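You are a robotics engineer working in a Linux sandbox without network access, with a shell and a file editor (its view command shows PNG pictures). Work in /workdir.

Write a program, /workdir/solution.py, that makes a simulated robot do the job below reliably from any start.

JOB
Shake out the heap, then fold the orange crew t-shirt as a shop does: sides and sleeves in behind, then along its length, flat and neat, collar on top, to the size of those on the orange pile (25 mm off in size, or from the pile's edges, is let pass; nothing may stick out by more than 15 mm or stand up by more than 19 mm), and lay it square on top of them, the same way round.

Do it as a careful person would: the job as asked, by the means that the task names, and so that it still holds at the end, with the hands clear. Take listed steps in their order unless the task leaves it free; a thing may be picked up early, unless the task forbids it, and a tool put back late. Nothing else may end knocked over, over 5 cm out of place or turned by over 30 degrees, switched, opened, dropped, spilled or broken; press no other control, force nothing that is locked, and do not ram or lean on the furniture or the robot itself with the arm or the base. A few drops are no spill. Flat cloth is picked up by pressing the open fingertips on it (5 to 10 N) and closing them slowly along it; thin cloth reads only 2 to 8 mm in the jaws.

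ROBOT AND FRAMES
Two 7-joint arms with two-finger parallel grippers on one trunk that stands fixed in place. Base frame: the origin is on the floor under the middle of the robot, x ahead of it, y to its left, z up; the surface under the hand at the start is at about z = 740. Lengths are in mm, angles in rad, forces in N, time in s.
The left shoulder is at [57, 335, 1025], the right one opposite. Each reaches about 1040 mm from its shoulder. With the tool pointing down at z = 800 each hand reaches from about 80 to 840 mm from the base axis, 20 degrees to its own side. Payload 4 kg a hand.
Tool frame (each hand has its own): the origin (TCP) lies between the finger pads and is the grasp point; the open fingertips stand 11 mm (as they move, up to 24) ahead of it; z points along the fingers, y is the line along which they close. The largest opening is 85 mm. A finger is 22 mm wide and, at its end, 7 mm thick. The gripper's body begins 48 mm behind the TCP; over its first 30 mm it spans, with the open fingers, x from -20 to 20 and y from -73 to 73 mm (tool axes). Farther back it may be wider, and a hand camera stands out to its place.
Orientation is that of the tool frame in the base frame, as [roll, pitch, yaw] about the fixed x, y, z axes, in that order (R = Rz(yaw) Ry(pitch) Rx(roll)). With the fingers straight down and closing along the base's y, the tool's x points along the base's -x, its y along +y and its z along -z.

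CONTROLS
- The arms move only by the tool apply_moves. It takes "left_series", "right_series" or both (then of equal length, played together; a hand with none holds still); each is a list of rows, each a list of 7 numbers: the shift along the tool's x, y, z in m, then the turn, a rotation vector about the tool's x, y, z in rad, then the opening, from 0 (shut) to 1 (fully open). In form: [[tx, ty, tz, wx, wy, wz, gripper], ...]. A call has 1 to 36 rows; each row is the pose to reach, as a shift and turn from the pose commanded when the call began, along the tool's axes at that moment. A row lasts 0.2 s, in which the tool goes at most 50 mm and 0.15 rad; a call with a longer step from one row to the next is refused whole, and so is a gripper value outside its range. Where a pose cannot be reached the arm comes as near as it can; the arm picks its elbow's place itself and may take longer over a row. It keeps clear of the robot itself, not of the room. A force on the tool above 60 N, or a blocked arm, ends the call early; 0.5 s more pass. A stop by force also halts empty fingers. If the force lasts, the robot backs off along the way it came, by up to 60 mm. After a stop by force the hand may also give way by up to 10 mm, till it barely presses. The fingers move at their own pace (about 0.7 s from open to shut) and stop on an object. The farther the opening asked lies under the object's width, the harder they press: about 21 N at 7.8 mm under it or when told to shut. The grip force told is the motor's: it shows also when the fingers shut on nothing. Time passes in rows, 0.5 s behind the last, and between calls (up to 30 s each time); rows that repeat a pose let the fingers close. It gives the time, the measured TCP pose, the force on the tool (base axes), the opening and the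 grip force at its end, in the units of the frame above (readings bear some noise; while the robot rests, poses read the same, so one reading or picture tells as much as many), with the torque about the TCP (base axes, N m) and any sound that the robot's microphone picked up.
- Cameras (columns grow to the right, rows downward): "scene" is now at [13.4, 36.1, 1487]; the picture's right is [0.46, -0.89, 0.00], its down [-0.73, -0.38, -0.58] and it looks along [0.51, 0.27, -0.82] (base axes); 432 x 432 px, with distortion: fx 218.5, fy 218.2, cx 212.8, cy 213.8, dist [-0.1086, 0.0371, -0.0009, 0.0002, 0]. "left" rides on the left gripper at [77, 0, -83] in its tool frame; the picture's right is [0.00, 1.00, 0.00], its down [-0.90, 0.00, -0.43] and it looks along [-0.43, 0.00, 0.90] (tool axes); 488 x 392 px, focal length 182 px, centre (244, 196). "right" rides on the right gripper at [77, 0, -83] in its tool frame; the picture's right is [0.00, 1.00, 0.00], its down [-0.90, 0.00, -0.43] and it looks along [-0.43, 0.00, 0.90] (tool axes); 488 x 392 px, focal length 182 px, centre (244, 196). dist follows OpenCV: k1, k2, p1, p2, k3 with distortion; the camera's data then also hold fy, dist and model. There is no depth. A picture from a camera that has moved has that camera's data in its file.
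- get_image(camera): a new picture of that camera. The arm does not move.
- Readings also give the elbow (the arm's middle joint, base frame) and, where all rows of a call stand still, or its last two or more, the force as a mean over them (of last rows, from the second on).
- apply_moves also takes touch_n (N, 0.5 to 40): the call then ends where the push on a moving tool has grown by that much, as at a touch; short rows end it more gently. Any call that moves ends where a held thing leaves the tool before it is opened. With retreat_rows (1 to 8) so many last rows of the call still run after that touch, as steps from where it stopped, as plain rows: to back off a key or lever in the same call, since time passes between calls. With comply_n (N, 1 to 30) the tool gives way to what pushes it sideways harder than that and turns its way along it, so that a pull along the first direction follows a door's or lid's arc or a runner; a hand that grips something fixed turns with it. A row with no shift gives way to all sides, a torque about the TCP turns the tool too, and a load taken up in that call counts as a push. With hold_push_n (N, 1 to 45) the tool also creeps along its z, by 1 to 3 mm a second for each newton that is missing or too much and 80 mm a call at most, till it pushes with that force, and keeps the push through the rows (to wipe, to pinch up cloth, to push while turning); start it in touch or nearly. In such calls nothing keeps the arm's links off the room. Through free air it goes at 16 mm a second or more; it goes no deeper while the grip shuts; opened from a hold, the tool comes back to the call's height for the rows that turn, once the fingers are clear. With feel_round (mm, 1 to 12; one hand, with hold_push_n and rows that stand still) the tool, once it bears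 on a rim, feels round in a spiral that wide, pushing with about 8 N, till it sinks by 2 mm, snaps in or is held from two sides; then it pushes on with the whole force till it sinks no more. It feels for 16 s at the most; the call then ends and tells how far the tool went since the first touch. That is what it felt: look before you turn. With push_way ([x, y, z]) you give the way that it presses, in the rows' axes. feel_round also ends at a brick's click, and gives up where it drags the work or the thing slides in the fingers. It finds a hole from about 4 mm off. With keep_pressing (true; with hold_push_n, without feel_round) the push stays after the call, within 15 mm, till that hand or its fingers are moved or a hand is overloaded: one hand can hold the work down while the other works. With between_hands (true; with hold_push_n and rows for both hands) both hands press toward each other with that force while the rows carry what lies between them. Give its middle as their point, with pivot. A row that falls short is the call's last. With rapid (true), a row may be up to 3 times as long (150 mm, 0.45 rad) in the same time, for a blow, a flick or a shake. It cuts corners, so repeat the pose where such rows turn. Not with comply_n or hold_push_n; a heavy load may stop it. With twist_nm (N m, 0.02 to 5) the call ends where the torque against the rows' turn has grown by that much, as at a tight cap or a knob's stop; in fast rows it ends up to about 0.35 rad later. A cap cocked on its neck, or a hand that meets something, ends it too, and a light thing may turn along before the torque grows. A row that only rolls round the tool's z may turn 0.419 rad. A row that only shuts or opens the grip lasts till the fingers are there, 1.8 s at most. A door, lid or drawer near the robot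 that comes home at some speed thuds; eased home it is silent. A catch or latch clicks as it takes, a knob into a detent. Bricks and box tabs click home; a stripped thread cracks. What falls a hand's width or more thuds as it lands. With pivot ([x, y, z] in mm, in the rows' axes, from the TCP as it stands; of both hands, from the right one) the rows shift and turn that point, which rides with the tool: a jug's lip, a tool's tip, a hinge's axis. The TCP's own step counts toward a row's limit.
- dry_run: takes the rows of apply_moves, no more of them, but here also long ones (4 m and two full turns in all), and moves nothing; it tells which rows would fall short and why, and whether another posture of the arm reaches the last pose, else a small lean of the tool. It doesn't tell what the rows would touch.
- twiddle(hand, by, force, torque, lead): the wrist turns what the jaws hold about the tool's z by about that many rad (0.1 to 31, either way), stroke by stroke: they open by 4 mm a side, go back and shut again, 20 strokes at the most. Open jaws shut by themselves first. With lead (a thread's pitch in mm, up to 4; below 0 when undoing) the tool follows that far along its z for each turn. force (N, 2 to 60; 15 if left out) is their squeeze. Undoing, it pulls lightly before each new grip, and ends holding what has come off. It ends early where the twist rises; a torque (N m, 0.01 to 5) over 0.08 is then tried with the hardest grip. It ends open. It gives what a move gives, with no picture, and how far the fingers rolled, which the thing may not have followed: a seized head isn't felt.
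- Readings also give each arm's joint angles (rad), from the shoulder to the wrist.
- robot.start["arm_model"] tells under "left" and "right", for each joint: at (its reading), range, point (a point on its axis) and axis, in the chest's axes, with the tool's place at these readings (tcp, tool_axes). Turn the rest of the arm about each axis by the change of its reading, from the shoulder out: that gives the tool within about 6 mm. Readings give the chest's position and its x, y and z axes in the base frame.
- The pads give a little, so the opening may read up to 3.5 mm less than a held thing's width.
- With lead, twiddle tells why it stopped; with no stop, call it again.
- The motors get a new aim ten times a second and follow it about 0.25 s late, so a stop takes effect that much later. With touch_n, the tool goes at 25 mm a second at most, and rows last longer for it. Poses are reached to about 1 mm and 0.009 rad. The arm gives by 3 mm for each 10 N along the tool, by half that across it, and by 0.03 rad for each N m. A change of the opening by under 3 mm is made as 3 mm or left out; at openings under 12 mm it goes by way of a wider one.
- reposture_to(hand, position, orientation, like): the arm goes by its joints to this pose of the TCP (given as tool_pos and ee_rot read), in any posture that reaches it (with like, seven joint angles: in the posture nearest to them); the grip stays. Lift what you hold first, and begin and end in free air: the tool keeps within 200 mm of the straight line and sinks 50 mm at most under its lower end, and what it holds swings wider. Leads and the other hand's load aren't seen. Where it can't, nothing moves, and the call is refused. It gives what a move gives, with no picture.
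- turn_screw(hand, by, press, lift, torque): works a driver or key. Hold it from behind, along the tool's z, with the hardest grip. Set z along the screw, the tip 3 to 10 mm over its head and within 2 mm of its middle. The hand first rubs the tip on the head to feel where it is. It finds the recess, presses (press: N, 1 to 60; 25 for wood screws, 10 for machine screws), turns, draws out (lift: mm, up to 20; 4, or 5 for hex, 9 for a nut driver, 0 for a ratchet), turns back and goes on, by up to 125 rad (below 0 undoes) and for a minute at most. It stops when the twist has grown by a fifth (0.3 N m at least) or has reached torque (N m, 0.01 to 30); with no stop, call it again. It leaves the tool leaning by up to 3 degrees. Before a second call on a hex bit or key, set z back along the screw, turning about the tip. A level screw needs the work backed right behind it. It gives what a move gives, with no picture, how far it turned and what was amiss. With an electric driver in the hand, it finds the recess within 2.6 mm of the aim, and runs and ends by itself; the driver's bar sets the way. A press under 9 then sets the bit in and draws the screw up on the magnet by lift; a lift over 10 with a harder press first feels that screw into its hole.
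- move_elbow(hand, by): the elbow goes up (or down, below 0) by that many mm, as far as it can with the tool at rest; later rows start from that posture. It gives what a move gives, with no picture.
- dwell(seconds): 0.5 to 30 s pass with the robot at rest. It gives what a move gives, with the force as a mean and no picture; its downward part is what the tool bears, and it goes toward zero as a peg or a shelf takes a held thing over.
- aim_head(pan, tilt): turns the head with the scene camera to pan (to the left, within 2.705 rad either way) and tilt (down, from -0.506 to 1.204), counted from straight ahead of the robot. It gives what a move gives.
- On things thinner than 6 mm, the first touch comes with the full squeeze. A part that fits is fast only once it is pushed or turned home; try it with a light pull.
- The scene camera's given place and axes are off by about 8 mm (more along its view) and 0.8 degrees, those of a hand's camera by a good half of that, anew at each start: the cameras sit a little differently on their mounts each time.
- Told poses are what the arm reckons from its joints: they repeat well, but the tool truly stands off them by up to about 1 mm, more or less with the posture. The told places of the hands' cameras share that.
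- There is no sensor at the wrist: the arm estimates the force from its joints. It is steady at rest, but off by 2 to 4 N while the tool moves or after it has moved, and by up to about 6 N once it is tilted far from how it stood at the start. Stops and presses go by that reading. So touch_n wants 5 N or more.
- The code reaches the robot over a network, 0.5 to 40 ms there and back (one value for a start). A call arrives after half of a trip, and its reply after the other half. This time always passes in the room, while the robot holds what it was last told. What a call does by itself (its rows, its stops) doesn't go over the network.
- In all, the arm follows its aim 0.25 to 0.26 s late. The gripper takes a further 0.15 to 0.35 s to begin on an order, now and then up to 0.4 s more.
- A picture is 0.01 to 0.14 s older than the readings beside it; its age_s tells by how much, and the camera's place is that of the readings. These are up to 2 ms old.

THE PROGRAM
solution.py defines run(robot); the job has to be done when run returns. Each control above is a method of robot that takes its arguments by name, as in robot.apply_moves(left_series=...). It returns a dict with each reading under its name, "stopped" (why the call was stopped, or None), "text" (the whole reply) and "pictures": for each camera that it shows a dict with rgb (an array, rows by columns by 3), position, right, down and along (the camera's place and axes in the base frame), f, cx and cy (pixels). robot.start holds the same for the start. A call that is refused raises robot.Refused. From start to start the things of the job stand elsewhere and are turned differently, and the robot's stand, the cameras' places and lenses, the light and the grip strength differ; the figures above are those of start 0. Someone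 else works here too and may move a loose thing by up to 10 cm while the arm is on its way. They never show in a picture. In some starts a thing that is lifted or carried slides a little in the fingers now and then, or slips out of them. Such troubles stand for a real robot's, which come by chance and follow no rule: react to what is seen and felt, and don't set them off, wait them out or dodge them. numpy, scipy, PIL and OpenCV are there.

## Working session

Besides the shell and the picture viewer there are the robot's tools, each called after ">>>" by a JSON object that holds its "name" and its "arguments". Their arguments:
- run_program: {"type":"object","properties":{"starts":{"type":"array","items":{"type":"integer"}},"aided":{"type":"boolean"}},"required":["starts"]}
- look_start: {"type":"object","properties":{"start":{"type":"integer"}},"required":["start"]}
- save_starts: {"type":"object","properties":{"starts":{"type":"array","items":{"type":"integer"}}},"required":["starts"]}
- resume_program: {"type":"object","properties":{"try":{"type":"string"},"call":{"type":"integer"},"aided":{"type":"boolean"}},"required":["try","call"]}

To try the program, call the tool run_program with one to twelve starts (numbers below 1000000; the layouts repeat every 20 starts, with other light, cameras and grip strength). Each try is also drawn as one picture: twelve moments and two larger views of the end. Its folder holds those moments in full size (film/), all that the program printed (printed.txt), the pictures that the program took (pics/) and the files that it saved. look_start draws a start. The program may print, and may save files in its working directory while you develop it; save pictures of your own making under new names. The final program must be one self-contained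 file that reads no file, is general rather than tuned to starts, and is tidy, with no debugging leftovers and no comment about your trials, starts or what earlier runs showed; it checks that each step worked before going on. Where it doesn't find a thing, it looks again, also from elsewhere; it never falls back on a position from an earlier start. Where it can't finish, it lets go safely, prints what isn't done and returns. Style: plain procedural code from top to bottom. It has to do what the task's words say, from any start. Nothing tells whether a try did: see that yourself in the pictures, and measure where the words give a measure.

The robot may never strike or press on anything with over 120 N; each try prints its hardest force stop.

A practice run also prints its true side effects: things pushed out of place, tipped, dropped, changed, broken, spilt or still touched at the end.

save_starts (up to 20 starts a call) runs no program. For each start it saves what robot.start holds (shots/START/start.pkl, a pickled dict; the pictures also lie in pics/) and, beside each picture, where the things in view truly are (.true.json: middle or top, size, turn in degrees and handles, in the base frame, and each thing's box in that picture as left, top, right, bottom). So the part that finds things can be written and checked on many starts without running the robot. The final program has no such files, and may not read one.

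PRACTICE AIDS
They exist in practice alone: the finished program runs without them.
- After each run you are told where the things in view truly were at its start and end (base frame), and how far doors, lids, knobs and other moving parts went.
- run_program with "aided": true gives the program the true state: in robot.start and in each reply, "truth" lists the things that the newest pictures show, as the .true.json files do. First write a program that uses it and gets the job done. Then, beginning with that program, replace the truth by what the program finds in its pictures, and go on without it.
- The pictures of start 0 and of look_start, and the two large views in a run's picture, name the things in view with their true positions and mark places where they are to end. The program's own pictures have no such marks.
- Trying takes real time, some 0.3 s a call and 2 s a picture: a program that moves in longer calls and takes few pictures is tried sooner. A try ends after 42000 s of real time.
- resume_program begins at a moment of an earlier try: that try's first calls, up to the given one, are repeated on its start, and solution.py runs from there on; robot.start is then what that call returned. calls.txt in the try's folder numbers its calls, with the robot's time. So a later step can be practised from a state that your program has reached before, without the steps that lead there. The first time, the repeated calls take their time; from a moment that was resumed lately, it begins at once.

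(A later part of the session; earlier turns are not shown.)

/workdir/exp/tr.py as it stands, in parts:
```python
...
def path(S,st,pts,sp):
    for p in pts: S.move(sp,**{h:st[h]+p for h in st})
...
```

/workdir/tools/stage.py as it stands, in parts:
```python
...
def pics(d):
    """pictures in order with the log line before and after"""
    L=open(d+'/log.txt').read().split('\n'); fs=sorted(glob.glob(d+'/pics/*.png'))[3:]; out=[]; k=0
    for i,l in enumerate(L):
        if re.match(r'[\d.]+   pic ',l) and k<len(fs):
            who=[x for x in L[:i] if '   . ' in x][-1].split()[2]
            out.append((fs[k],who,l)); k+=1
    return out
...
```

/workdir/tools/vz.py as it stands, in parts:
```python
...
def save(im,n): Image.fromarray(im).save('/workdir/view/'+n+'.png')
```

View /workdir/view/s1.png

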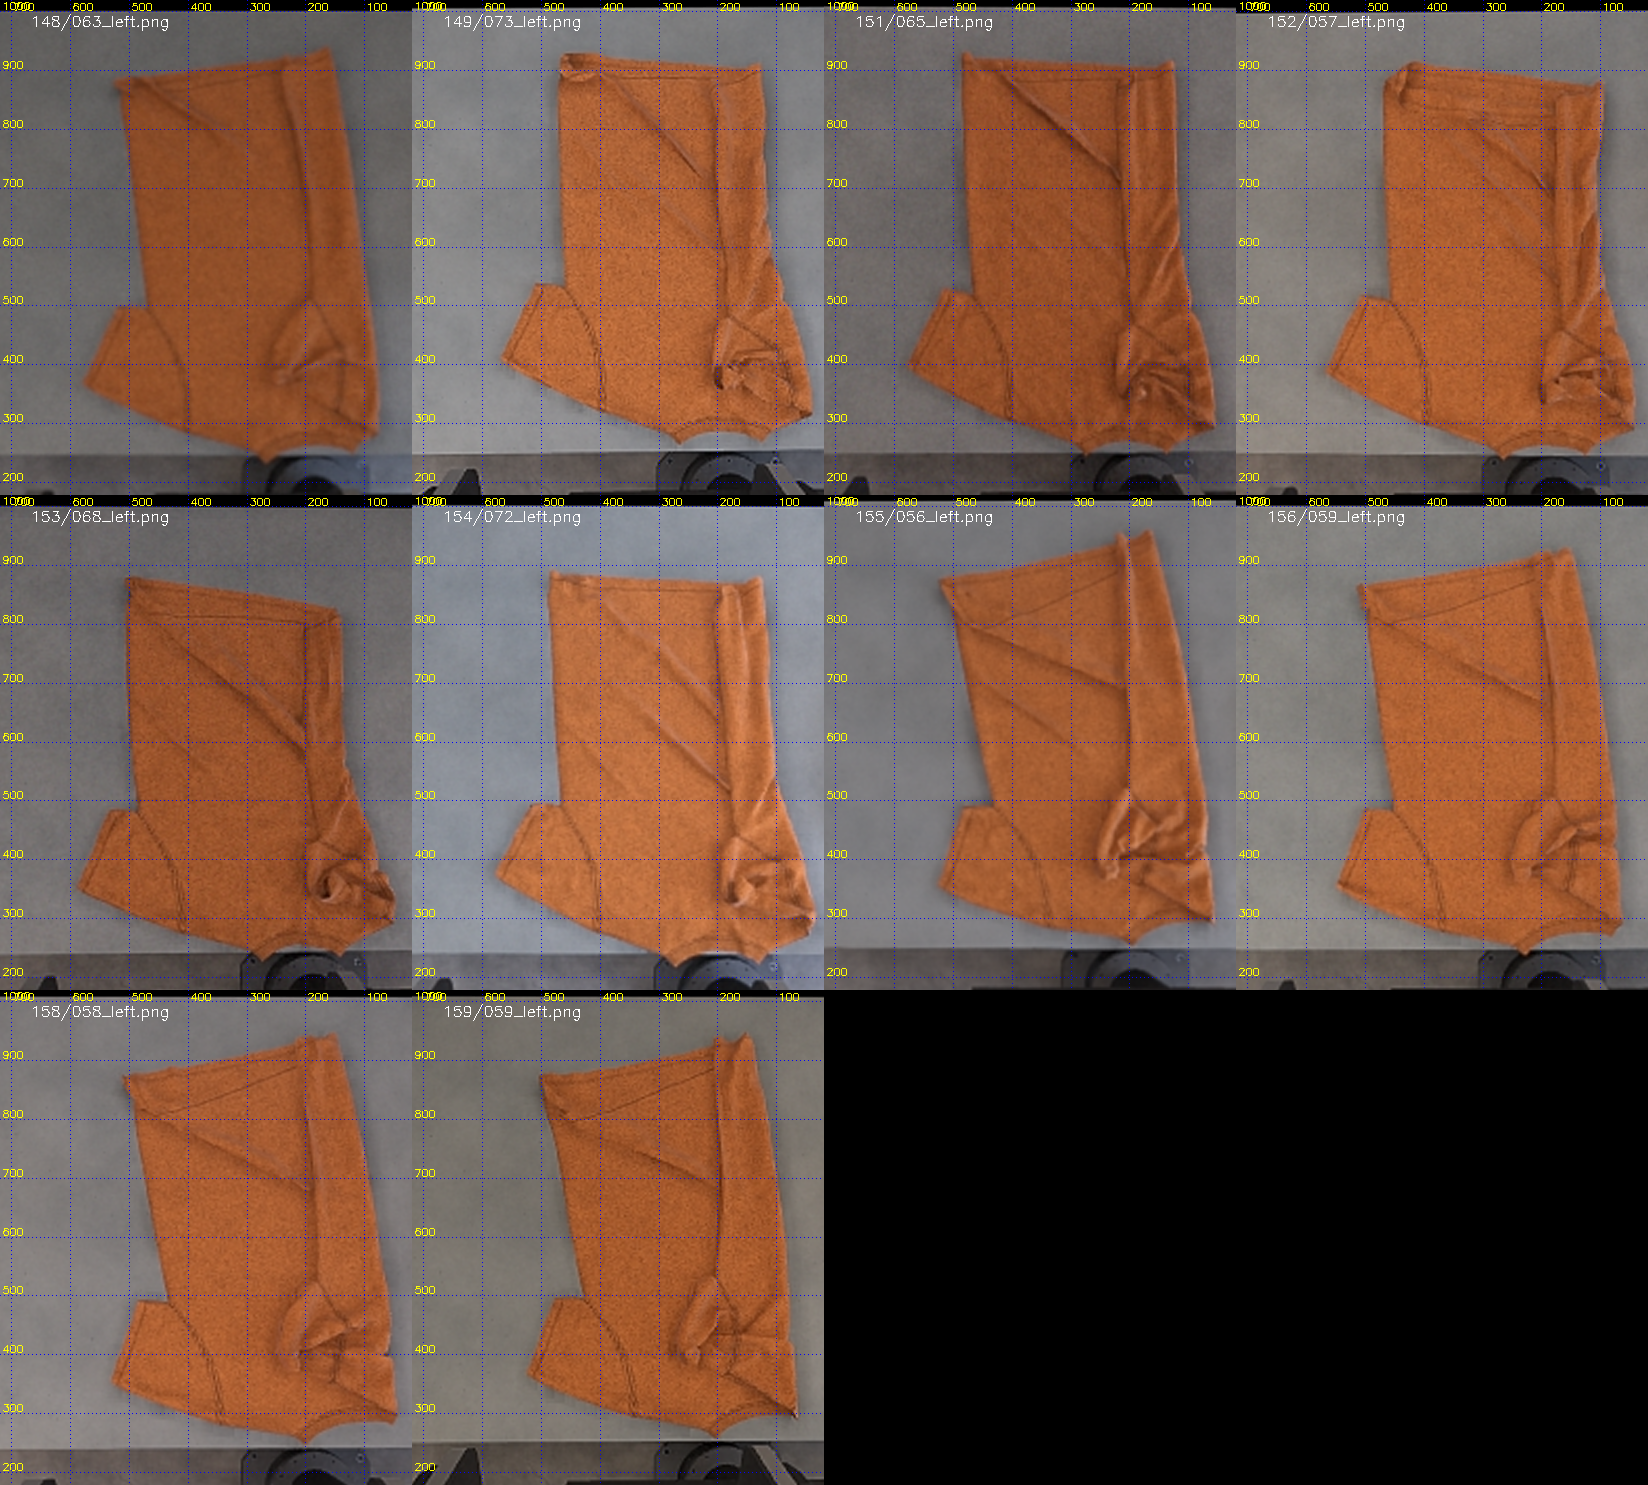

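View /workdir/view/s2.png

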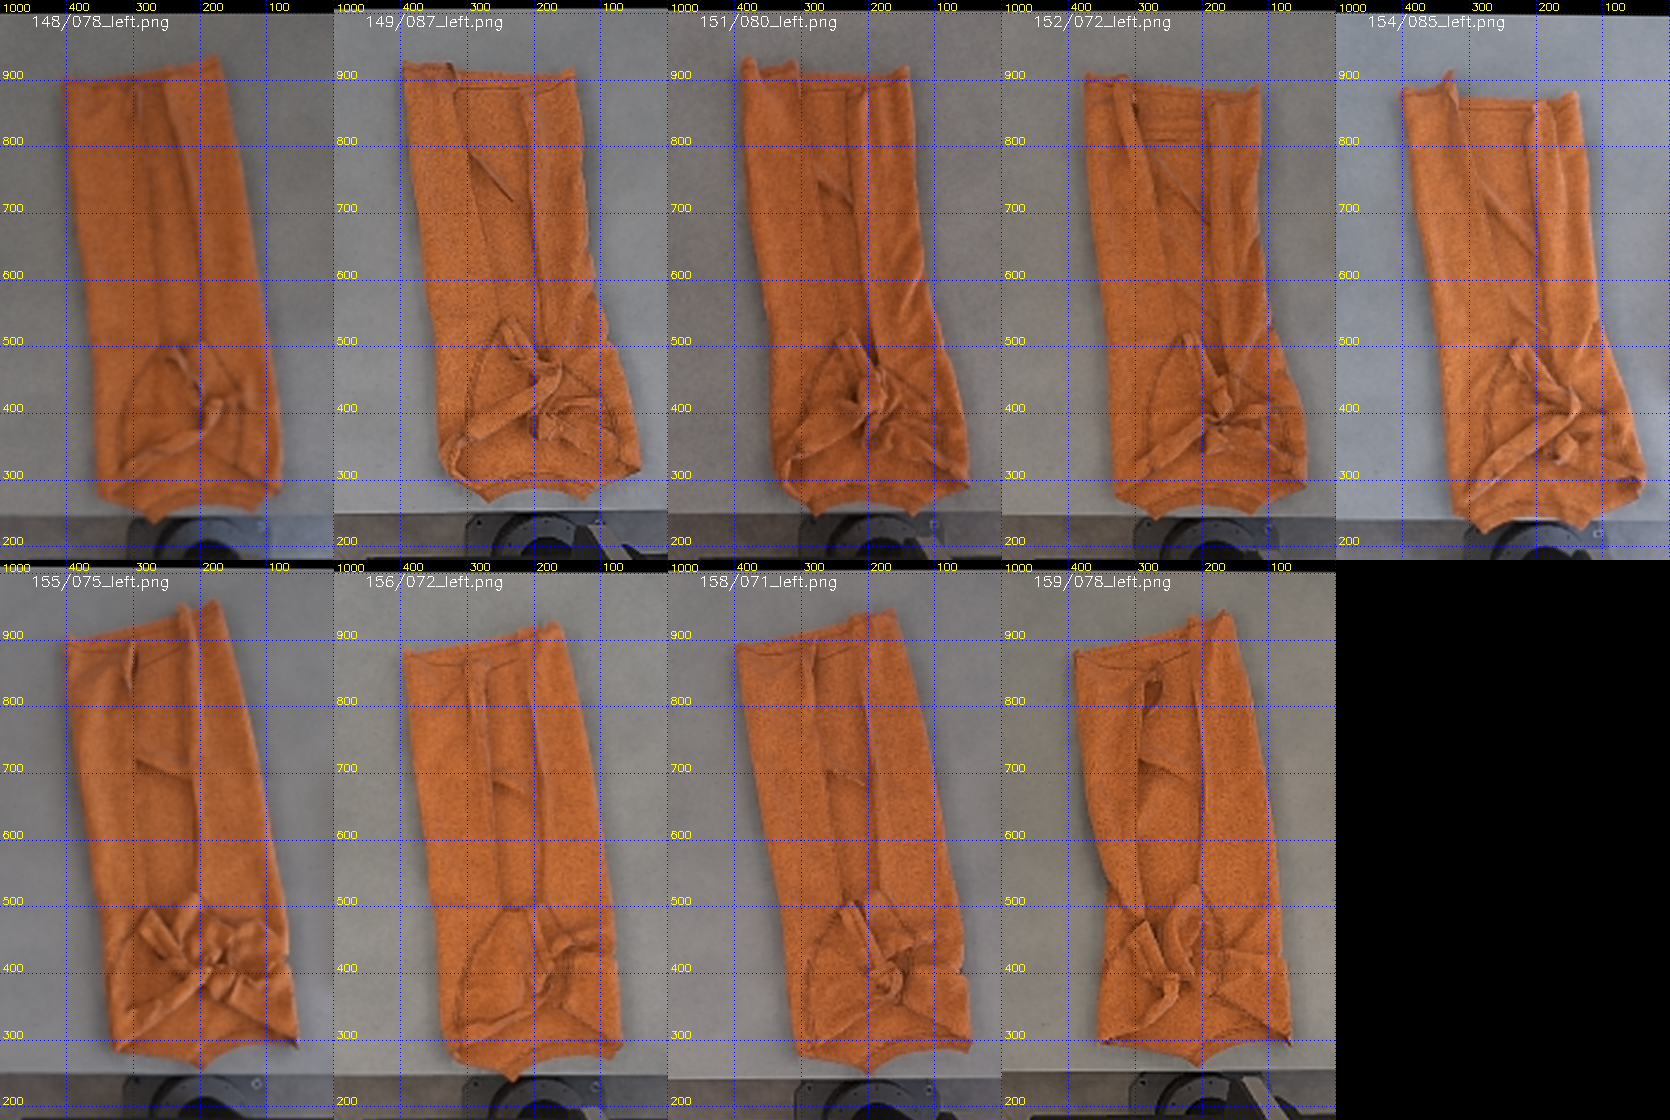

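View /workdir/view/s4.png

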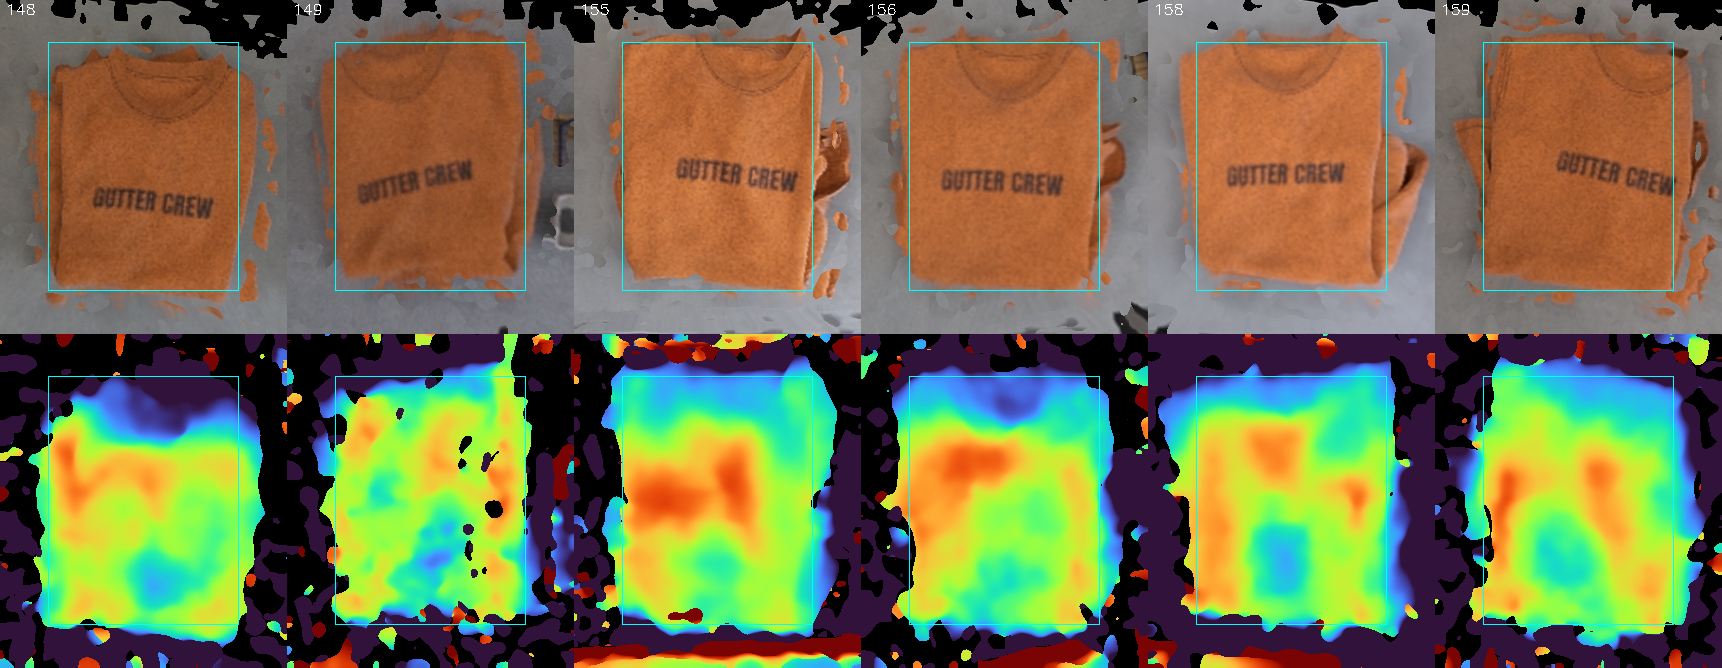

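```bash
cd /workdir; python3 tools/stage.py s3 3 "picture_from_above<lift" right 0 200 680 -60 440 0.9 758 runs/013_start1*; for s in 148 149 155 156 158 159; do grep " pic " runs/013_start$s/log.txt | tail -7 | cut -c1-190 | grep -o "^[0-9.]*\|top_z=[0-9]*" | tr '\n' ' '; echo; done; for s in 151 152 154; do tail -n 12 runs/013_start$s/log.txt | cut -c1-330; done
```

```text
156.3 top_z=835 161.2 top_z=819 161.2 top_z=819 162.7 top_z=819 169.7 top_z=813 169.7 top_z=813 171.2 top_z=813 
136.7 148.1 top_z=1174 151.3 top_z=1172 154.9 top_z=828 159.5 top_z=816 159.5 top_z=816 160.7 top_z=816 
126.2 138.4 top_z=1183 140.6 top_z=1191 144.2 top_z=827 149.2 top_z=818 149.2 top_z=818 151.4 top_z=818 
141.4 top_z=828 146.7 top_z=818 146.7 top_z=818 148.1 top_z=818 156.2 top_z=815 156.2 top_z=815 157.6 top_z=815 
141.7 top_z=828 146.4 top_z=817 146.4 top_z=817 147.8 top_z=817 154.2 top_z=816 154.2 top_z=816 155.6 top_z=816 
129.9 142.1 top_z=1185 145.3 top_z=1191 149.2 top_z=832 153.7 top_z=817 153.7 top_z=817 155.0 top_z=817 
111.7   . press_and_shut<pinch 4 | l [908,381,788] F[-2, -1, 0] w1.9 lag4 q[-0.0, 1.3, 0.2, 0.6, -0.4, 0.9, 0.2] | r [882,136,789] F[2, 0, 2] w3.5 lag3 q[0.4, 1.4, -0.4, 0.6, 0.5, 0.3, -0.2]  t6834
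111.7   pic scene {centre=[552,224,749] corners=[[239,281,741],[283,55,755],[907,146,760],[907,380,781]] top_z=796 own_corners=[[921,314,761],[882,219,750],[341,179,777],[439,223,775]] lies_open=0.50 neck=[261,208,742]}
111.7 follow [-1.53,2.45,0.25] 87 99 99
114.4   . swing_over<fold_over 9 | l [490,328,1013] F[0, -2, 0] w1.6 lag3 q[-0.3, 0.2, -0.1, 1.8, -0.4, 1.0, 1.4] | r [538,90,980] F[0, 2, 2] w3.5 lag1 q[0.1, 0.7, -0.8, 1.5, 0.5, 0.7, 0.3]  t6939
117.8   . swing_over<fold_over 8 | l [300,305,799] F[1, -3, 1] w1.6 lag3 q[-1.0, 0.6, -0.7, 2.5, -0.1, 0.1, 1.9] | r [383,70,802] F[-2, 2, 1] w3.5 lag1 q[0.2, 0.8, -0.8, 1.9, 0.7, 0.3, 0.4]  t7206
117.8   pic scene {centre=[439,208,756] corners=[[272,324,746],[282,53,752],[609,110,763],[570,354,776]] top_z=800 own_corners=[[293,304,745],[362,103,750],[330,179,755],[419,232,773]] lies_open=0.29 neck=[261,208,742]}
117.8 follow [-1.73,0.68,0.10] 44 56 99
117.8 edge 40 0.04 0.96 [11,21]
117.8 short [39,22]
120.5   . swing_over<fold_over 11 | l [299,282,845] F[0, -2, -2] w1.6 lag56 q[-1.1, 0.5, -0.9, 2.5, -0.1, 0.3, 1.7] | r [379,50,823] F[-1, 2, 3] w3.5 lag26 q[0.2, 0.8, -0.8, 2.0, 0.6, 0.3, 0.4]  t7384
121.4   . swing_over<fold_over 3 | l [298,282,844] F[2, -2, 0] w1.6 lag54 q[-1.1, 0.5, -1.0, 2.5, -0.0, 0.3, 1.6] | r [372,49,814] F[-1, 0, 1] w3.5 lag14 q[0.2, 0.8, -0.8, 2.0, 0.6, 0.3, 0.4]  t7423
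121.4 SETBACK a hand could not get to its place
108.1 follow [-0.07,8,-0.02] 55 66 102
108.1 edge 40 0.04 0.96 [34,35]
108.1 short [70,67]
111.4   . swing_over<fold_over 11 | l [296,299,824] F[0, 1, -1] w2.0 lag26 q[-1.0, 0.5, -0.7, 2.5, -0.4, 0.3, 2.1] | r [354,48,802] F[-1, 2, 1] w2.0 lag3 q[0.4, 0.7, -0.5, 2.0, -0.1, 0.2, 1.1]  t6842
112.2   . swing_over<fold_over 2 | l [296,299,822] F[-1, 0, -1] w2.0 lag25 q[-1.0, 0.5, -0.7, 2.5, -0.3, 0.2, 2.1] | r [354,48,802] F[-1, 1, 1] w2.0 lag2 q[0.4, 0.7, -0.5, 2.0, -0.1, 0.2, 1.1]  t6886
112.2   pic scene {centre=[448,206,757] corners=[[271,334,744],[290,50,749],[594,99,781],[579,352,773]] top_z=807 own_corners=[[340,271,757],[409,112,761],[354,185,773],[423,193,776]] lies_open=0.28 neck=[263,203,742]}
112.2 follow [0.17,6.53,0.04] 39 55 102
112.2 edge 40 0.04 0.96 [-3.97,12]
112.2 short [17,-12]
114.5   . swing_over<fold_over 11 | l [301,262,846] F[1, 2, -2] w2.0 lag54 q[-0.9, 0.4, -0.9, 2.5, -0.3, 0.3, 1.8] | r [384,20,823] F[0, 0, 1] w2.0 lag24 q[0.3, 0.6, -0.5, 2.0, -0.1, 0.3, 1.2]  t7020
115.4   . swing_over<fold_over 3 | l [300,262,845] F[0, 3, -1] w2.0 lag54 q[-1.0, 0.4, -0.9, 2.5, -0.2, 0.3, 1.7] | r [378,20,813] F[0, 1, 1] w2.0 lag12 q[0.3, 0.7, -0.5, 2.0, -0.1, 0.2, 1.2]  t7052
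115.4 SETBACK a hand could not get to its place
109.0   . press_and_shut<pinch 2 | l [859,385,770] F[0, -1, 4] w4.4 lag4 q[-0.0, 1.3, 0.4, 0.6, -0.6, 1.0, 0.2] | r [844,144,767] F[1, 0, 2] w4.0 lag4 q[0.5, 1.4, -0.2, 0.6, 0.1, 0.4, 0.1]  t7034
111.1   . press_and_shut<pinch 4 | l [858,386,790] F[0, -1, -1] w4.0 lag2 q[-0.0, 1.3, 0.4, 0.6, -0.6, 1.1, 0.2] | r [845,142,791] F[-1, 1, 0] w4.0 lag2 q[0.5, 1.3, -0.2, 0.6, 0.1, 0.5, 0.0]  t7129
111.1   pic scene {centre=[539,217,750] corners=[[253,321,747],[278,48,750],[881,158,765],[884,391,764]] top_z=794 own_corners=[[911,345,773],[857,206,763],[362,151,782],[428,158,780]] lies_open=0.49 neck=[251,202,742]}
111.1 follow [-0.97,3.41,-0.21] 81 100 100
114.6   . swing_over<fold_over 14 | l [300,309,802] F[1, -3, 0] w4.0 lag3 q[-0.9, 0.6, -0.7, 2.5, -0.4, 0.2, 2.2] | r [381,69,805] F[0, 2, 1] w3.6 lag3 q[0.3, 0.8, -0.6, 1.9, 0.2, 0.3, 0.8]  t7407
114.6   pic scene {centre=[427,200,754] corners=[[253,321,747],[278,48,749],[582,91,760],[572,352,754]] top_z=804 own_corners=[[268,263,755],[342,90,752],[356,152,767],[419,163,773]] lies_open=0.29 neck=[251,202,742]}
114.6 follow [-1.09,2.80,-0.26] 40 61 100
114.6 edge 40 0.04 0.96 [6.51,16]
114.6 short [30,13]
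117.5   . swing_over<fold_over 11 | l [300,289,836] F[2, -4, -1] w4.0 lag42 q[-1.0, 0.5, -0.8, 2.5, -0.3, 0.3, 1.9] | r [386,53,824] F[-1, 2, 1] w3.6 lag25 q[0.2, 0.7, -0.6, 1.9, 0.2, 0.3, 0.8]  t7595
118.6   . swing_over<fold_over 2 | l [299,288,836] F[1, -2, -1] w4.0 lag41 q[-1.0, 0.5, -0.9, 2.5, -0.2, 0.3, 1.8] | r [372,51,803] F[-1, 3, 3] w3.6 lag0 q[0.3, 0.7, -0.6, 2.0, 0.2, 0.3, 0.9]  t7639
118.6 SETBACK a hand could not get to its place
```

View /workdir/view/s3.png

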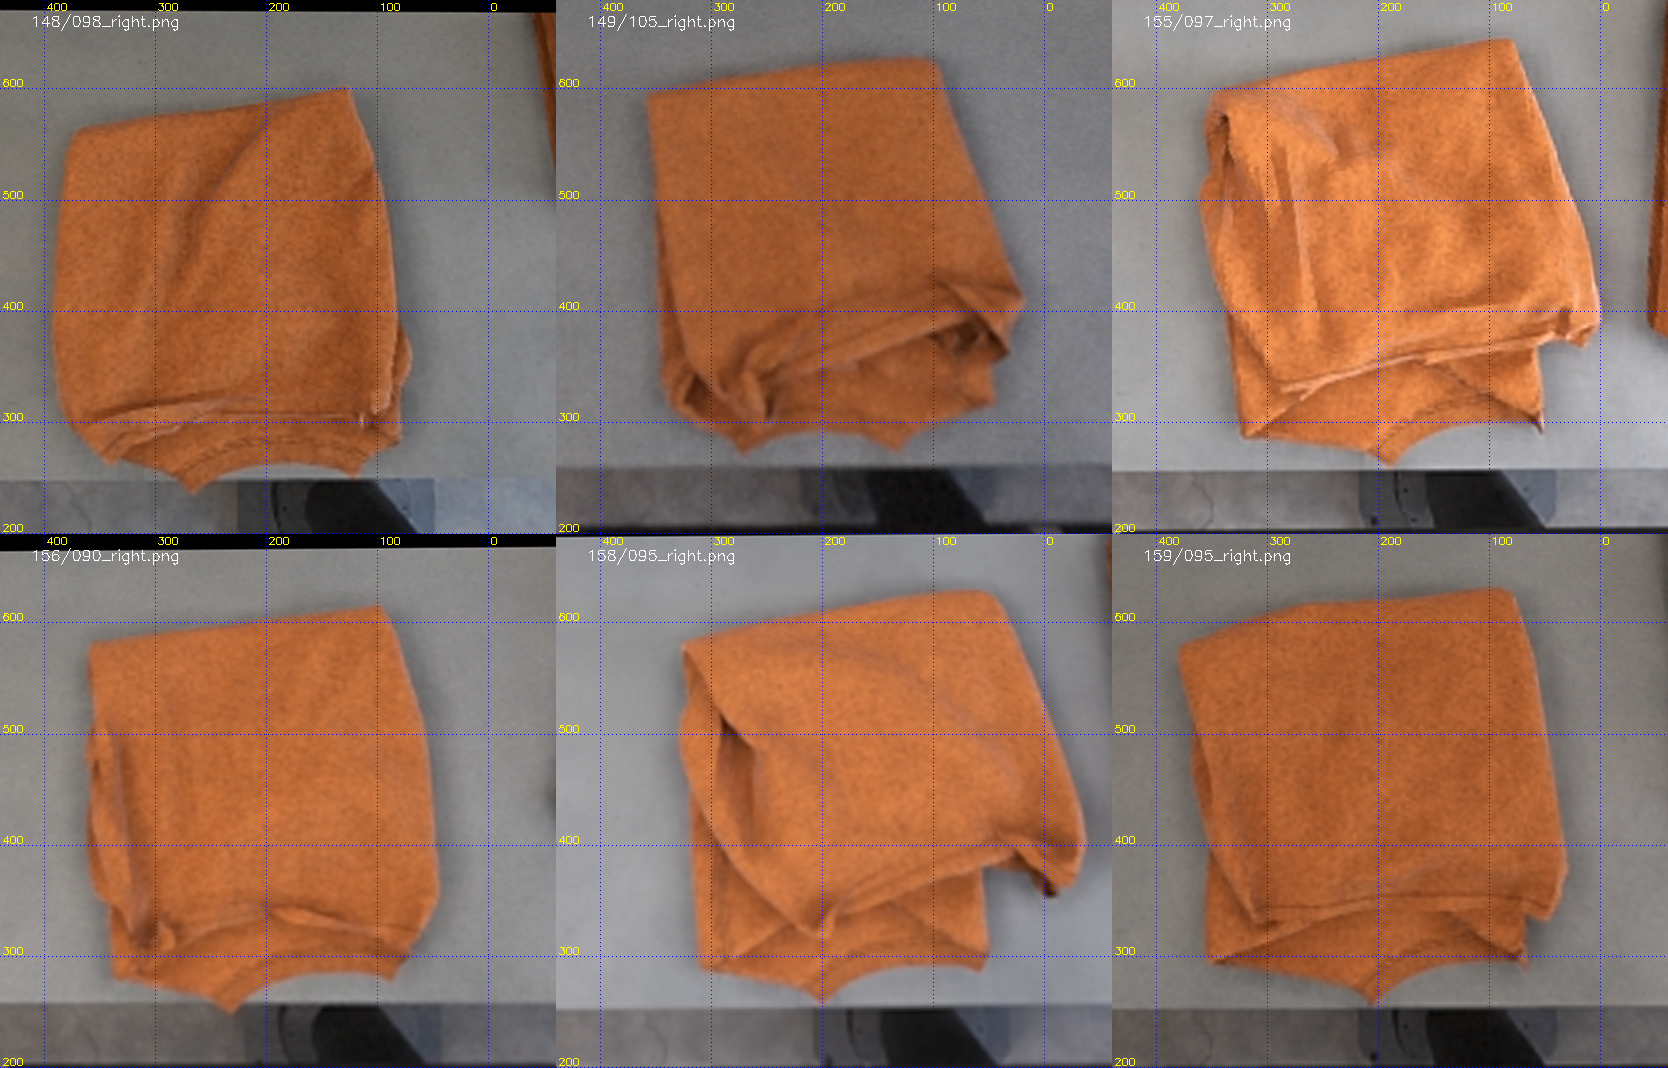

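```bash
cd /workdir; cat tools/crop.py; python3 - <<'E'
import sys; sys.path[:0]=['tools']
from stage import pics
for f,w,l in pics('runs/013_start156'): print(f[-14:],w,l[:200])
E
ls old; grep -n "^def " old/b011/f_fold.py old/b010/f_fold.py old/b009/f_fold.py 2>/dev/null
```

```text
"""crop.py NAME COLS WHO CAM IDX c0 c1 r0 r1 scale DIR... : raw crops"""
import sys,re,os; sys.path[:0]=['/workdir/tools']
import numpy as np, cv2, vz
from stage import pics
n,c,who,cam,idx=sys.argv[1],int(sys.argv[2]),sys.argv[3],sys.argv[4],int(sys.argv[5]); c0,c1,r0,r1=map(int,sys.argv[6:10]); s=float(sys.argv[10]); ims=[]
for d in sys.argv[11:]:
    if not os.path.exists(d+'/film.png'): continue
    f=[f for f,w,l in pics(d) if re.search(who,w) and f.endswith(cam+'.png')]
    if not -len(f)<=idx<len(f): continue
    f=f[idx]; im=cv2.resize(vz.load(f)['rgb'][r0:r1,c0:c1],None,fx=s,fy=s,interpolation=cv2.INTER_CUBIC)
    cv2.putText(im,f.split('start')[-1].replace('/pics',''),(4,14),0,.5,(255,255,0)); ims.append(im)
while len(ims)%c: ims.append(ims[0]*0)
vz.save(np.vstack([np.hstack(ims[i:i+c]) for i in range(0,len(ims),c)]),n)
/005_right.png picture_from_above<find_pile 6.3   pic right
/007_right.png picture_from_above<find_pile 7.3   pic right
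s/009_left.png look<shake_out 9.7   pic left {centre=[447,253,784] corners=[[357,323,743],[381,108,747],[555,181,750],[510,328,801]] top_z=884 own_corners=[[353,245,743],[457,271,742],[366,128,752],[378,312,741]] lies_open=0.12 ne
/010_right.png look<shake_out 9.7   pic right
/020_scene.png shake<take_lowest_point 24.2   pic scene {centre=[473,292,1195] corners=[[372,310,1359],[444,208,1014],[560,310,930],[490,367,876]] top_z=1576 own_corners=[[488,351,829],[471,233,1058],[459,274,1525],[464,220,940]] lies_open
s/022_left.png take_lowest_point<lay_from_far_ends 28.1   pic left {centre=[747,174,862] corners=[[535,171,749],[872,80,1142],[871,148,1006],[581,358,764]] top_z=1181 own_corners=[[563,350,748],[655,140,749],[846,94,1129],[553,148,749]] lies_open=0.19
/033_scene.png raise_between<lay_from_far_ends 45.2   pic scene {centre=[550,305,1291] corners=[[527,711,1443],[519,-29,1432],[561,-27,1448],[541,708,1433]] top_z=1471 own_corners=[[531,715,1444],[528,387,1134],[526,-13,1418],[541,424,993]] lies_o
/035_scene.png lay_down<lay_from_far_ends 48.4   pic scene {centre=[294,439,1034] corners=[[199,118,1183],[274,116,1191],[374,842,1193],[374,842,1193]] top_z=1211 own_corners=[[374,842,1193],[291,531,878],[210,123,1181],[290,569,742]] lies_op
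s/042_left.png look<shake_out 60.5   pic left {centre=[490,271,750] corners=[[252,105,742],[425,-71,802],[839,516,749],[344,576,744]] top_z=823 own_corners=[[839,516,749],[412,431,746],[366,-34,802],[331,554,746]] lies_open=0.59 n
/043_scene.png look<shake_out 60.5   pic scene {centre=[490,271,750] corners=[[252,105,742],[425,-71,802],[839,516,749],[344,576,744]] top_z=823 own_corners=[[839,516,749],[412,431,746],[366,-34,802],[331,554,746]] lies_open=0.59 
/050_scene.png swing_over<open_flap 71.1   pic scene {centre=[539,232,750] corners=[[350,565,748],[397,-68,810],[919,94,789],[852,510,755]] top_z=823 own_corners=[[852,510,755],[909,107,779],[367,-34,803],[337,543,750]] lies_open=0.88 n
/052_scene.png fold_right_side<fold_and_lay 71.9   pic scene {centre=[539,231,753] corners=[[351,564,748],[397,-68,826],[919,95,790],[852,510,756]] top_z=838 own_corners=[[852,510,756],[909,108,780],[366,-34,818],[338,543,750]] lies_open=0.87 n
/054_scene.png swing_over<fold_over 74.7   pic scene {centre=[547,264,748] corners=[[352,547,750],[266,75,742],[930,147,745],[860,511,755]] top_z=797 own_corners=[[860,511,755],[912,198,760],[364,181,757],[340,525,752]] lies_open=0.72 n
s/059_left.png look<fold_and_lay 81.5   pic left {centre=[548,265,746] corners=[[352,547,750],[266,75,742],[930,146,742],[860,511,755]] top_z=785 own_corners=[[860,511,755],[909,205,749],[360,245,768],[340,525,752]] lies_open=0.72 ne
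/060_right.png look<fold_and_lay 81.5   pic right
/065_scene.png press_and_shut<pinch 89.6   pic scene {centre=[547,272,748] corners=[[363,541,780],[266,78,742],[930,157,742],[860,493,753]] top_z=801 own_corners=[[860,490,776],[907,215,749],[361,249,769],[357,521,764]] lies_open=0.71 n
/067_scene.png swing_over<fold_over 92.2   pic scene {centre=[550,228,750] corners=[[267,315,749],[266,78,742],[930,157,742],[883,395,751]] top_z=800 own_corners=[[876,323,775],[907,215,749],[363,246,751],[381,218,764]] lies_open=0.49 n
s/072_left.png look<fold_and_lay 97.9   pic left {centre=[550,227,749] corners=[[272,322,758],[266,78,742],[930,157,742],[883,392,753]] top_z=784 own_corners=[[873,289,744],[907,215,749],[366,250,752],[384,179,771]] lies_open=0.49 ne
/073_right.png look<fold_and_lay 97.9   pic right
/078_scene.png press_and_shut<pinch 106.1   pic scene {centre=[553,227,750] corners=[[272,322,758],[266,78,742],[921,173,786],[888,387,776]] top_z=788 own_corners=[[886,288,752],[915,203,763],[366,250,753],[383,177,771]] lies_open=0.49 
/080_scene.png swing_over<fold_over 110.5   pic scene {centre=[444,212,757] corners=[[272,322,758],[266,78,742],[598,93,757],[570,349,768]] top_z=804 own_corners=[[324,315,767],[340,108,760],[366,250,751],[379,173,764]] lies_open=0.27 n
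/082_scene.png swing_over<fold_over 113.0   pic scene {centre=[442,210,757] corners=[[272,323,757],[266,78,742],[599,93,755],[566,348,772]] top_z=807 own_corners=[[329,287,752],[341,84,758],[366,250,752],[379,172,764]] lies_open=0.28 ne
/087_right.png picture_from_above<find_pile 118.7   pic right
/090_right.png picture_from_above<lift_onto_pile 121.9   pic right
/096_scene.png lift_onto_pile<fold_and_lay 134.4   pic scene {centre=[565,67,999] corners=[[489,173,888],[529,-71,931],[596,-51,852],[586,211,840]] top_z=1173 own_corners=[[531,197,868],[554,-43,891],[572,98,918],[549,45,896]] lies_open=0.07 n
/098_scene.png lift_onto_pile<fold_and_lay 137.9   pic scene {centre=[750,-281,1003] corners=[[679,-409,937],[744,-408,910],[830,-156,847],[727,-153,874]] top_z=1177 own_corners=[[777,-161,861],[708,-386,896],[753,-257,918],[721,-288,901]] lie
/100_scene.png lift_onto_pile<fold_and_lay 141.4   pic scene {centre=[550,-239,793] corners=[[375,-352,793],[686,-421,769],[759,-143,778],[453,-79,782]] top_z=828 own_corners=[[694,-134,775],[573,-424,769],[637,-235,806],[626,-252,784]] lies_o
s/103_left.png finale<fold_and_lay 146.7   pic left {centre=[546,-238,792] corners=[[350,-323,789],[683,-422,777],[750,-133,777],[421,-80,803]] top_z=818 own_corners=[[694,-132,773],[573,-424,767],[637,-234,807],[625,-252,784]] lies_op
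/104_right.png finale<fold_and_lay 146.7   pic right {centre=[546,-238,792] corners=[[350,-323,789],[683,-422,777],[750,-133,777],[421,-80,803]] top_z=818 own_corners=[[694,-132,773],[573,-424,767],[637,-234,807],[625,-252,784]] lies_o
/106_right.png finale<fold_and_lay 148.1   pic right {centre=[546,-238,792] corners=[[350,-323,789],[683,-422,777],[750,-133,777],[421,-80,803]] top_z=818 own_corners=[[694,-132,773],[573,-424,767],[637,-234,807],[625,-252,784]] lies_o
s/111_left.png finale<fold_and_lay 156.2   pic left {centre=[546,-238,791] corners=[[350,-323,790],[682,-422,777],[751,-133,776],[421,-80,803]] top_z=815 own_corners=[[695,-132,772],[573,-424,767],[637,-239,800],[625,-252,784]] lies_op
/112_right.png finale<fold_and_lay 156.2   pic right {centre=[546,-238,791] corners=[[350,-323,790],[682,-422,777],[751,-133,776],[421,-80,803]] top_z=815 own_corners=[[695,-132,772],[573,-424,767],[637,-239,800],[625,-252,784]] lies_o
/114_right.png finale<fold_and_lay 157.6   pic right {centre=[546,-238,791] corners=[[350,-323,790],[682,-422,777],[751,-133,776],[421,-80,803]] top_z=815 own_corners=[[695,-132,772],[573,-424,767],[637,-239,800],[625,-252,784]] lies_o
b010
b011
b012
b013
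old/b011/f_fold.py:9:def arch_to(hand, target, arch, top, axes=None, steps=10):
old/b011/f_fold.py:23:def swing_over(arches):
old/b011/f_fold.py:29:def release(hands, layers, away):
old/b011/f_fold.py:37:def mirrored(point, line):
old/b011/f_fold.py:41:def open_flap(fit):
old/b011/f_fold.py:55:def fold_right_side(fit, corner):
old/b011/f_fold.py:73:def fold_left_side(shirt, fit):
old/b011/f_fold.py:88:def strip_in(shirt, fit):
old/b011/f_fold.py:99:def fold_length(shirt, fit):
old/b011/f_fold.py:113:def holding(middle, z, bearing, half, yaws):
old/b011/f_fold.py:123:def lift_onto_pile(shirt, fit):
old/b010/f_fold.py:8:def swing_over(targets, arch, top, axes=None):
old/b010/f_fold.py:24:def fold_side(shirt, fit, side):
old/b010/f_fold.py:39:def strip_in(shirt, fit):
old/b010/f_fold.py:53:def edge_at(local, across, sense):
old/b010/f_fold.py:61:def fold_length(shirt, fit):
old/b010/f_fold.py:75:def holding(middle, z, bearing, half, yaws, least=0.0):
old/b010/f_fold.py:85:def lift_onto_pile(shirt, fit, sense):
old/b010/f_fold.py:111:def hem_seen(frame):
old/b010/f_fold.py:117:def fold_collar_over(shirt, fit):
old/b010/f_fold.py:143:def carry_by_shoulders(shirt, fit):
```

```bash
cd /workdir; sed -n 80,175p old/b010/f_fold.py; ls runs | tr '\n' ' '; python3 tools/crop.py h1 6 "lift_onto" scene 0 170 370 130 330 1.45 runs/013_start1*;  python3 tools/crop.py h2 6 "lift_onto" scene 1 232 432 130 330 1.45 runs/013_start1*; python3 -c "
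from PIL import Image
import numpy as np
Image.fromarray(np.vstack([np.array(Image.open('view/%s.png'%n)) for n in ('h1','h2')])).save('view/h.png')"
```

```text
        axes = in_air(hand, tips, bearing + yaws[hand], least)["axes"]
        poses[hand] = {"at": tips - tips_ahead(5) * axes[:, 2], "axes": axes}
    return poses


def lift_onto_pile(shirt, fit, sense):
    """Lift the packet by its fold, and lay it on the pile with its front up and its collar away."""
    pile = state["pile"]
    frame, local = strip_in(shirt, fit)
    half, across = VARIANT["grip"], VARIANT["across"]
    points = {hand: np.array([SIDE[hand] * half, edge_at(local, SIDE[hand] * half, sense) - sense * (18 if across else 24)]) for hand in HANDS}
    length = np.ptp(local[:, 1]) - 15
    spots = {hand: placed(frame, points[hand]) for hand in HANDS}
    start, bearing = np.mean(list(spots.values()), axis=0), frame["angle"] - np.pi / 2
    pinch(spots, {hand: bearing - SIDE[hand] * (1.5 if across else 0.1) for hand in HANDS}, shirt["middle"],
          width=64.0 if across else 50.0, layers=6, lean=0.2 if sense < 0 else 0.0, tilt=0.1 * across)
    yaws = {hand: angle_of(state[hand]["axes"][:, 0]) - bearing for hand in HANDS}
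    clear = pile["top"] + length + 35
    way = sense * length * heading(bearing)
    rising = [holding(start + 0.8 * (1 - np.cos(phase)) * way, TABLE + 25 + length * np.sin(phase), bearing, half, yaws)
              for phase in (0.4, 0.8, 1.2, 1.57)]
    far, near = pile["size"][0] / 2, -pile["size"][0] / 2 + 18
    carry(HANDS, *rising, holding(start + 0.7 * way, clear, bearing, half, yaws),
          holding(placed(pile, [far, 0]), clear, pile["angle"], half, yaws), {"rows": 3}, speed=350.0)
    peek("over pile")  # DEV
    course = [(far, length - 5), (far - 70, length - 35), (far - 0.52 * length, 0.56 * length), (near + 70, 95), (near, 22)]
    carry(HANDS, *[holding(placed(pile, [along, 0]), pile["top"] + height, pile["angle"], half, yaws) for along, height in course], {}, speed=250.0)
    peek("on pile")  # DEV
    let_go(HANDS, -12 * heading(pile["angle"]), 50.0)


def hem_seen(frame):
    """Where the head's camera sees the strip's hem, along the frame."""
    local = unplaced(frame, shirt_in([snap("scene")])["outline"])
    return np.median([edge_at(local, across, -1) for across in (-70, -35, 0, 35, 70)])


def fold_collar_over(shirt, fit):
    """Lift the strip by its shoulders, draw it nearer, and fold it over its lower part with the front up."""
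    frame, local = strip_in(shirt, fit)
    half, across, bearing = VARIANT["shoulder"], VARIANT["sacross"], frame["angle"] - np.pi / 2
    points = {hand: np.array([SIDE[hand] * half, edge_at(local, SIDE[hand] * half, 1) - (32 if across else 40)]) for hand in HANDS}
    crease = local[:, 1].max() - state["pile"]["size"][0] - FOLD_ALLOWANCE - 6
    spots = {hand: np.maximum(placed(frame, points[hand]), [TABLE_EDGE + 22, -999]) for hand in HANDS}
    points = {hand: unplaced(frame, spots[hand]) for hand in HANDS}
    hem = hem_seen(frame)
    pinch(spots, {hand: bearing - SIDE[hand] * (1.55 if across else 0.0) for hand in HANDS}, placed(frame, [0, 500]),
          width=54.0 if across else 44.0, layers=3)
    yaws = {hand: angle_of(state[hand]["axes"][:, 0]) - bearing for hand in HANDS}
    start = np.mean(list(spots.values()), axis=0)

    def over(back, z):
        return holding(start - back * heading(bearing), TABLE + z, bearing, half, yaws)

    carry(HANDS, over(10, 120), over(15, 290), {}, speed=250.0)
    drawn = hem_seen(frame) - hem
    upper = np.mean([points[hand][1] for hand in HANDS]) - crease
    log("drawn", drawn, upper)  # DEV
    carry(HANDS, *[over(drawn - upper * (1 + np.sin(phase)), 30 + 0.88 * upper * np.cos(phase)) for phase in (-0.2, 0.3, 0.7, 1.0, 1.3, 1.57)], {}, speed=350.0)
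    peek("collar down")  # DEV
    let_go(HANDS, 25 * heading(bearing), 36.0)


def carry_by_shoulders(shirt, fit):
    """Lift the shirt by its shoulders, and lay it on the pile with its front up and its collar away."""
    pile = state["pile"]
    frame, local = strip_in(shirt, fit)
    half, width, bearing = VARIANT["grip"], VARIANT["width"], frame["angle"] - np.pi / 2
    points = {hand: np.array([SIDE[hand] * half, edge_at(local, SIDE[hand] * half, 1) - width / 2 + 4]) for hand in HANDS}
    spots = {hand: placed(frame, points[hand]) for hand in HANDS}
    start = np.mean(list(spots.values()), axis=0)
    length = np.mean([points[hand][1] for hand in HANDS]) - local[:, 1].min()
    pinch(spots, {hand: bearing - SIDE[hand] * 1.55 for hand in HANDS}, shirt["middle"], width=width,
          layers=5 if length < 450 else 3.5, tilt=0.13 if length < 450 else 0.07)
    yaws = {hand: angle_of(state[hand]["axes"][:, 0]) - bearing for hand in HANDS}
    way, clear = min(length, 380) * heading(bearing), pile["top"] + length + 30
    rising = [holding(start + 0.8 * (1 - np.cos(phase)) * way, TABLE + 25 + length * np.sin(phase), bearing, half, yaws)
              for phase in (0.4, 0.8, 1.2, 1.57)]
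    near = -pile["size"][0] / 2
    upper = pile["size"][0] - width / 2 - 14
    if length < 450:
        near += (pile["size"][0] - np.ptp(local[:, 1])) / 2
        course = [(near - 10, length + 30), (near - 10, length - 15), (near + 20, length - 40), (near + 0.5 * length, 0.7 * length), (near + length - 60, 110), (near + length, 26)]
    else:
        hem = near + length - upper - 20
        course = [(hem, length + 30), (hem, length - 15), (hem - 70, length - 45), (near - 15, upper + 25)]
        course += [(near + upper * np.sin(phase), 26 + 0.88 * upper * np.cos(phase)) for phase in (0.0, 0.3, 0.7, 1.0, 1.3, 1.57)]
    legs = [holding(placed(pile, [along, 0]), pile["top"] + height, pile["angle"], half, yaws) for along, height in course]
    carry(HANDS, *rising, holding(start + 0.7 * way, clear, bearing, half, yaws), legs[0], {"rows": 3}, speed=350.0)
    peek("over pile")  # DEV
    carry(HANDS, *legs[1:], {}, speed=250.0)
    peek("on pile")  # DEV
    let_go(HANDS, 25 * heading(pile["angle"]), 44.0)
002_start1 003_start0 004_start1 004_start10 004_start12 004_start13 004_start16 004_start17 004_start2 004_start3 004_start5 004_start6 004_start7 004_start9 005_start100 005_start101 005_start102 005_start103 005_start104 005_start105 005_start106 005_start107 005_start108 005_start109 005_start110 005_start111 006_start108 007_start108 009_start100 009_start101 009_start102 009_start103 010_start112 010_start113 010_start114 010_start115 010_start116 010_start117 010_start118 010_start119 010_start120 010_start121 010_start122 010_start123 011_start124 011_start125 011_start126 011_start127 011_start128 011_start129 011_start130 011_start131 011_start132 011_start133 011_start134 011_start135 012_start136 012_start137 012_start138 012_start139 012_start140 012_start141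 012_start142 012_start143 012_start144 012_start145 012_start146 012_start147 013_start148 013_start149 013_start150 013_start151 013_start152 013_start153 013_start154 013_start155 013_start156 013_start157 013_start158 013_start159 
```

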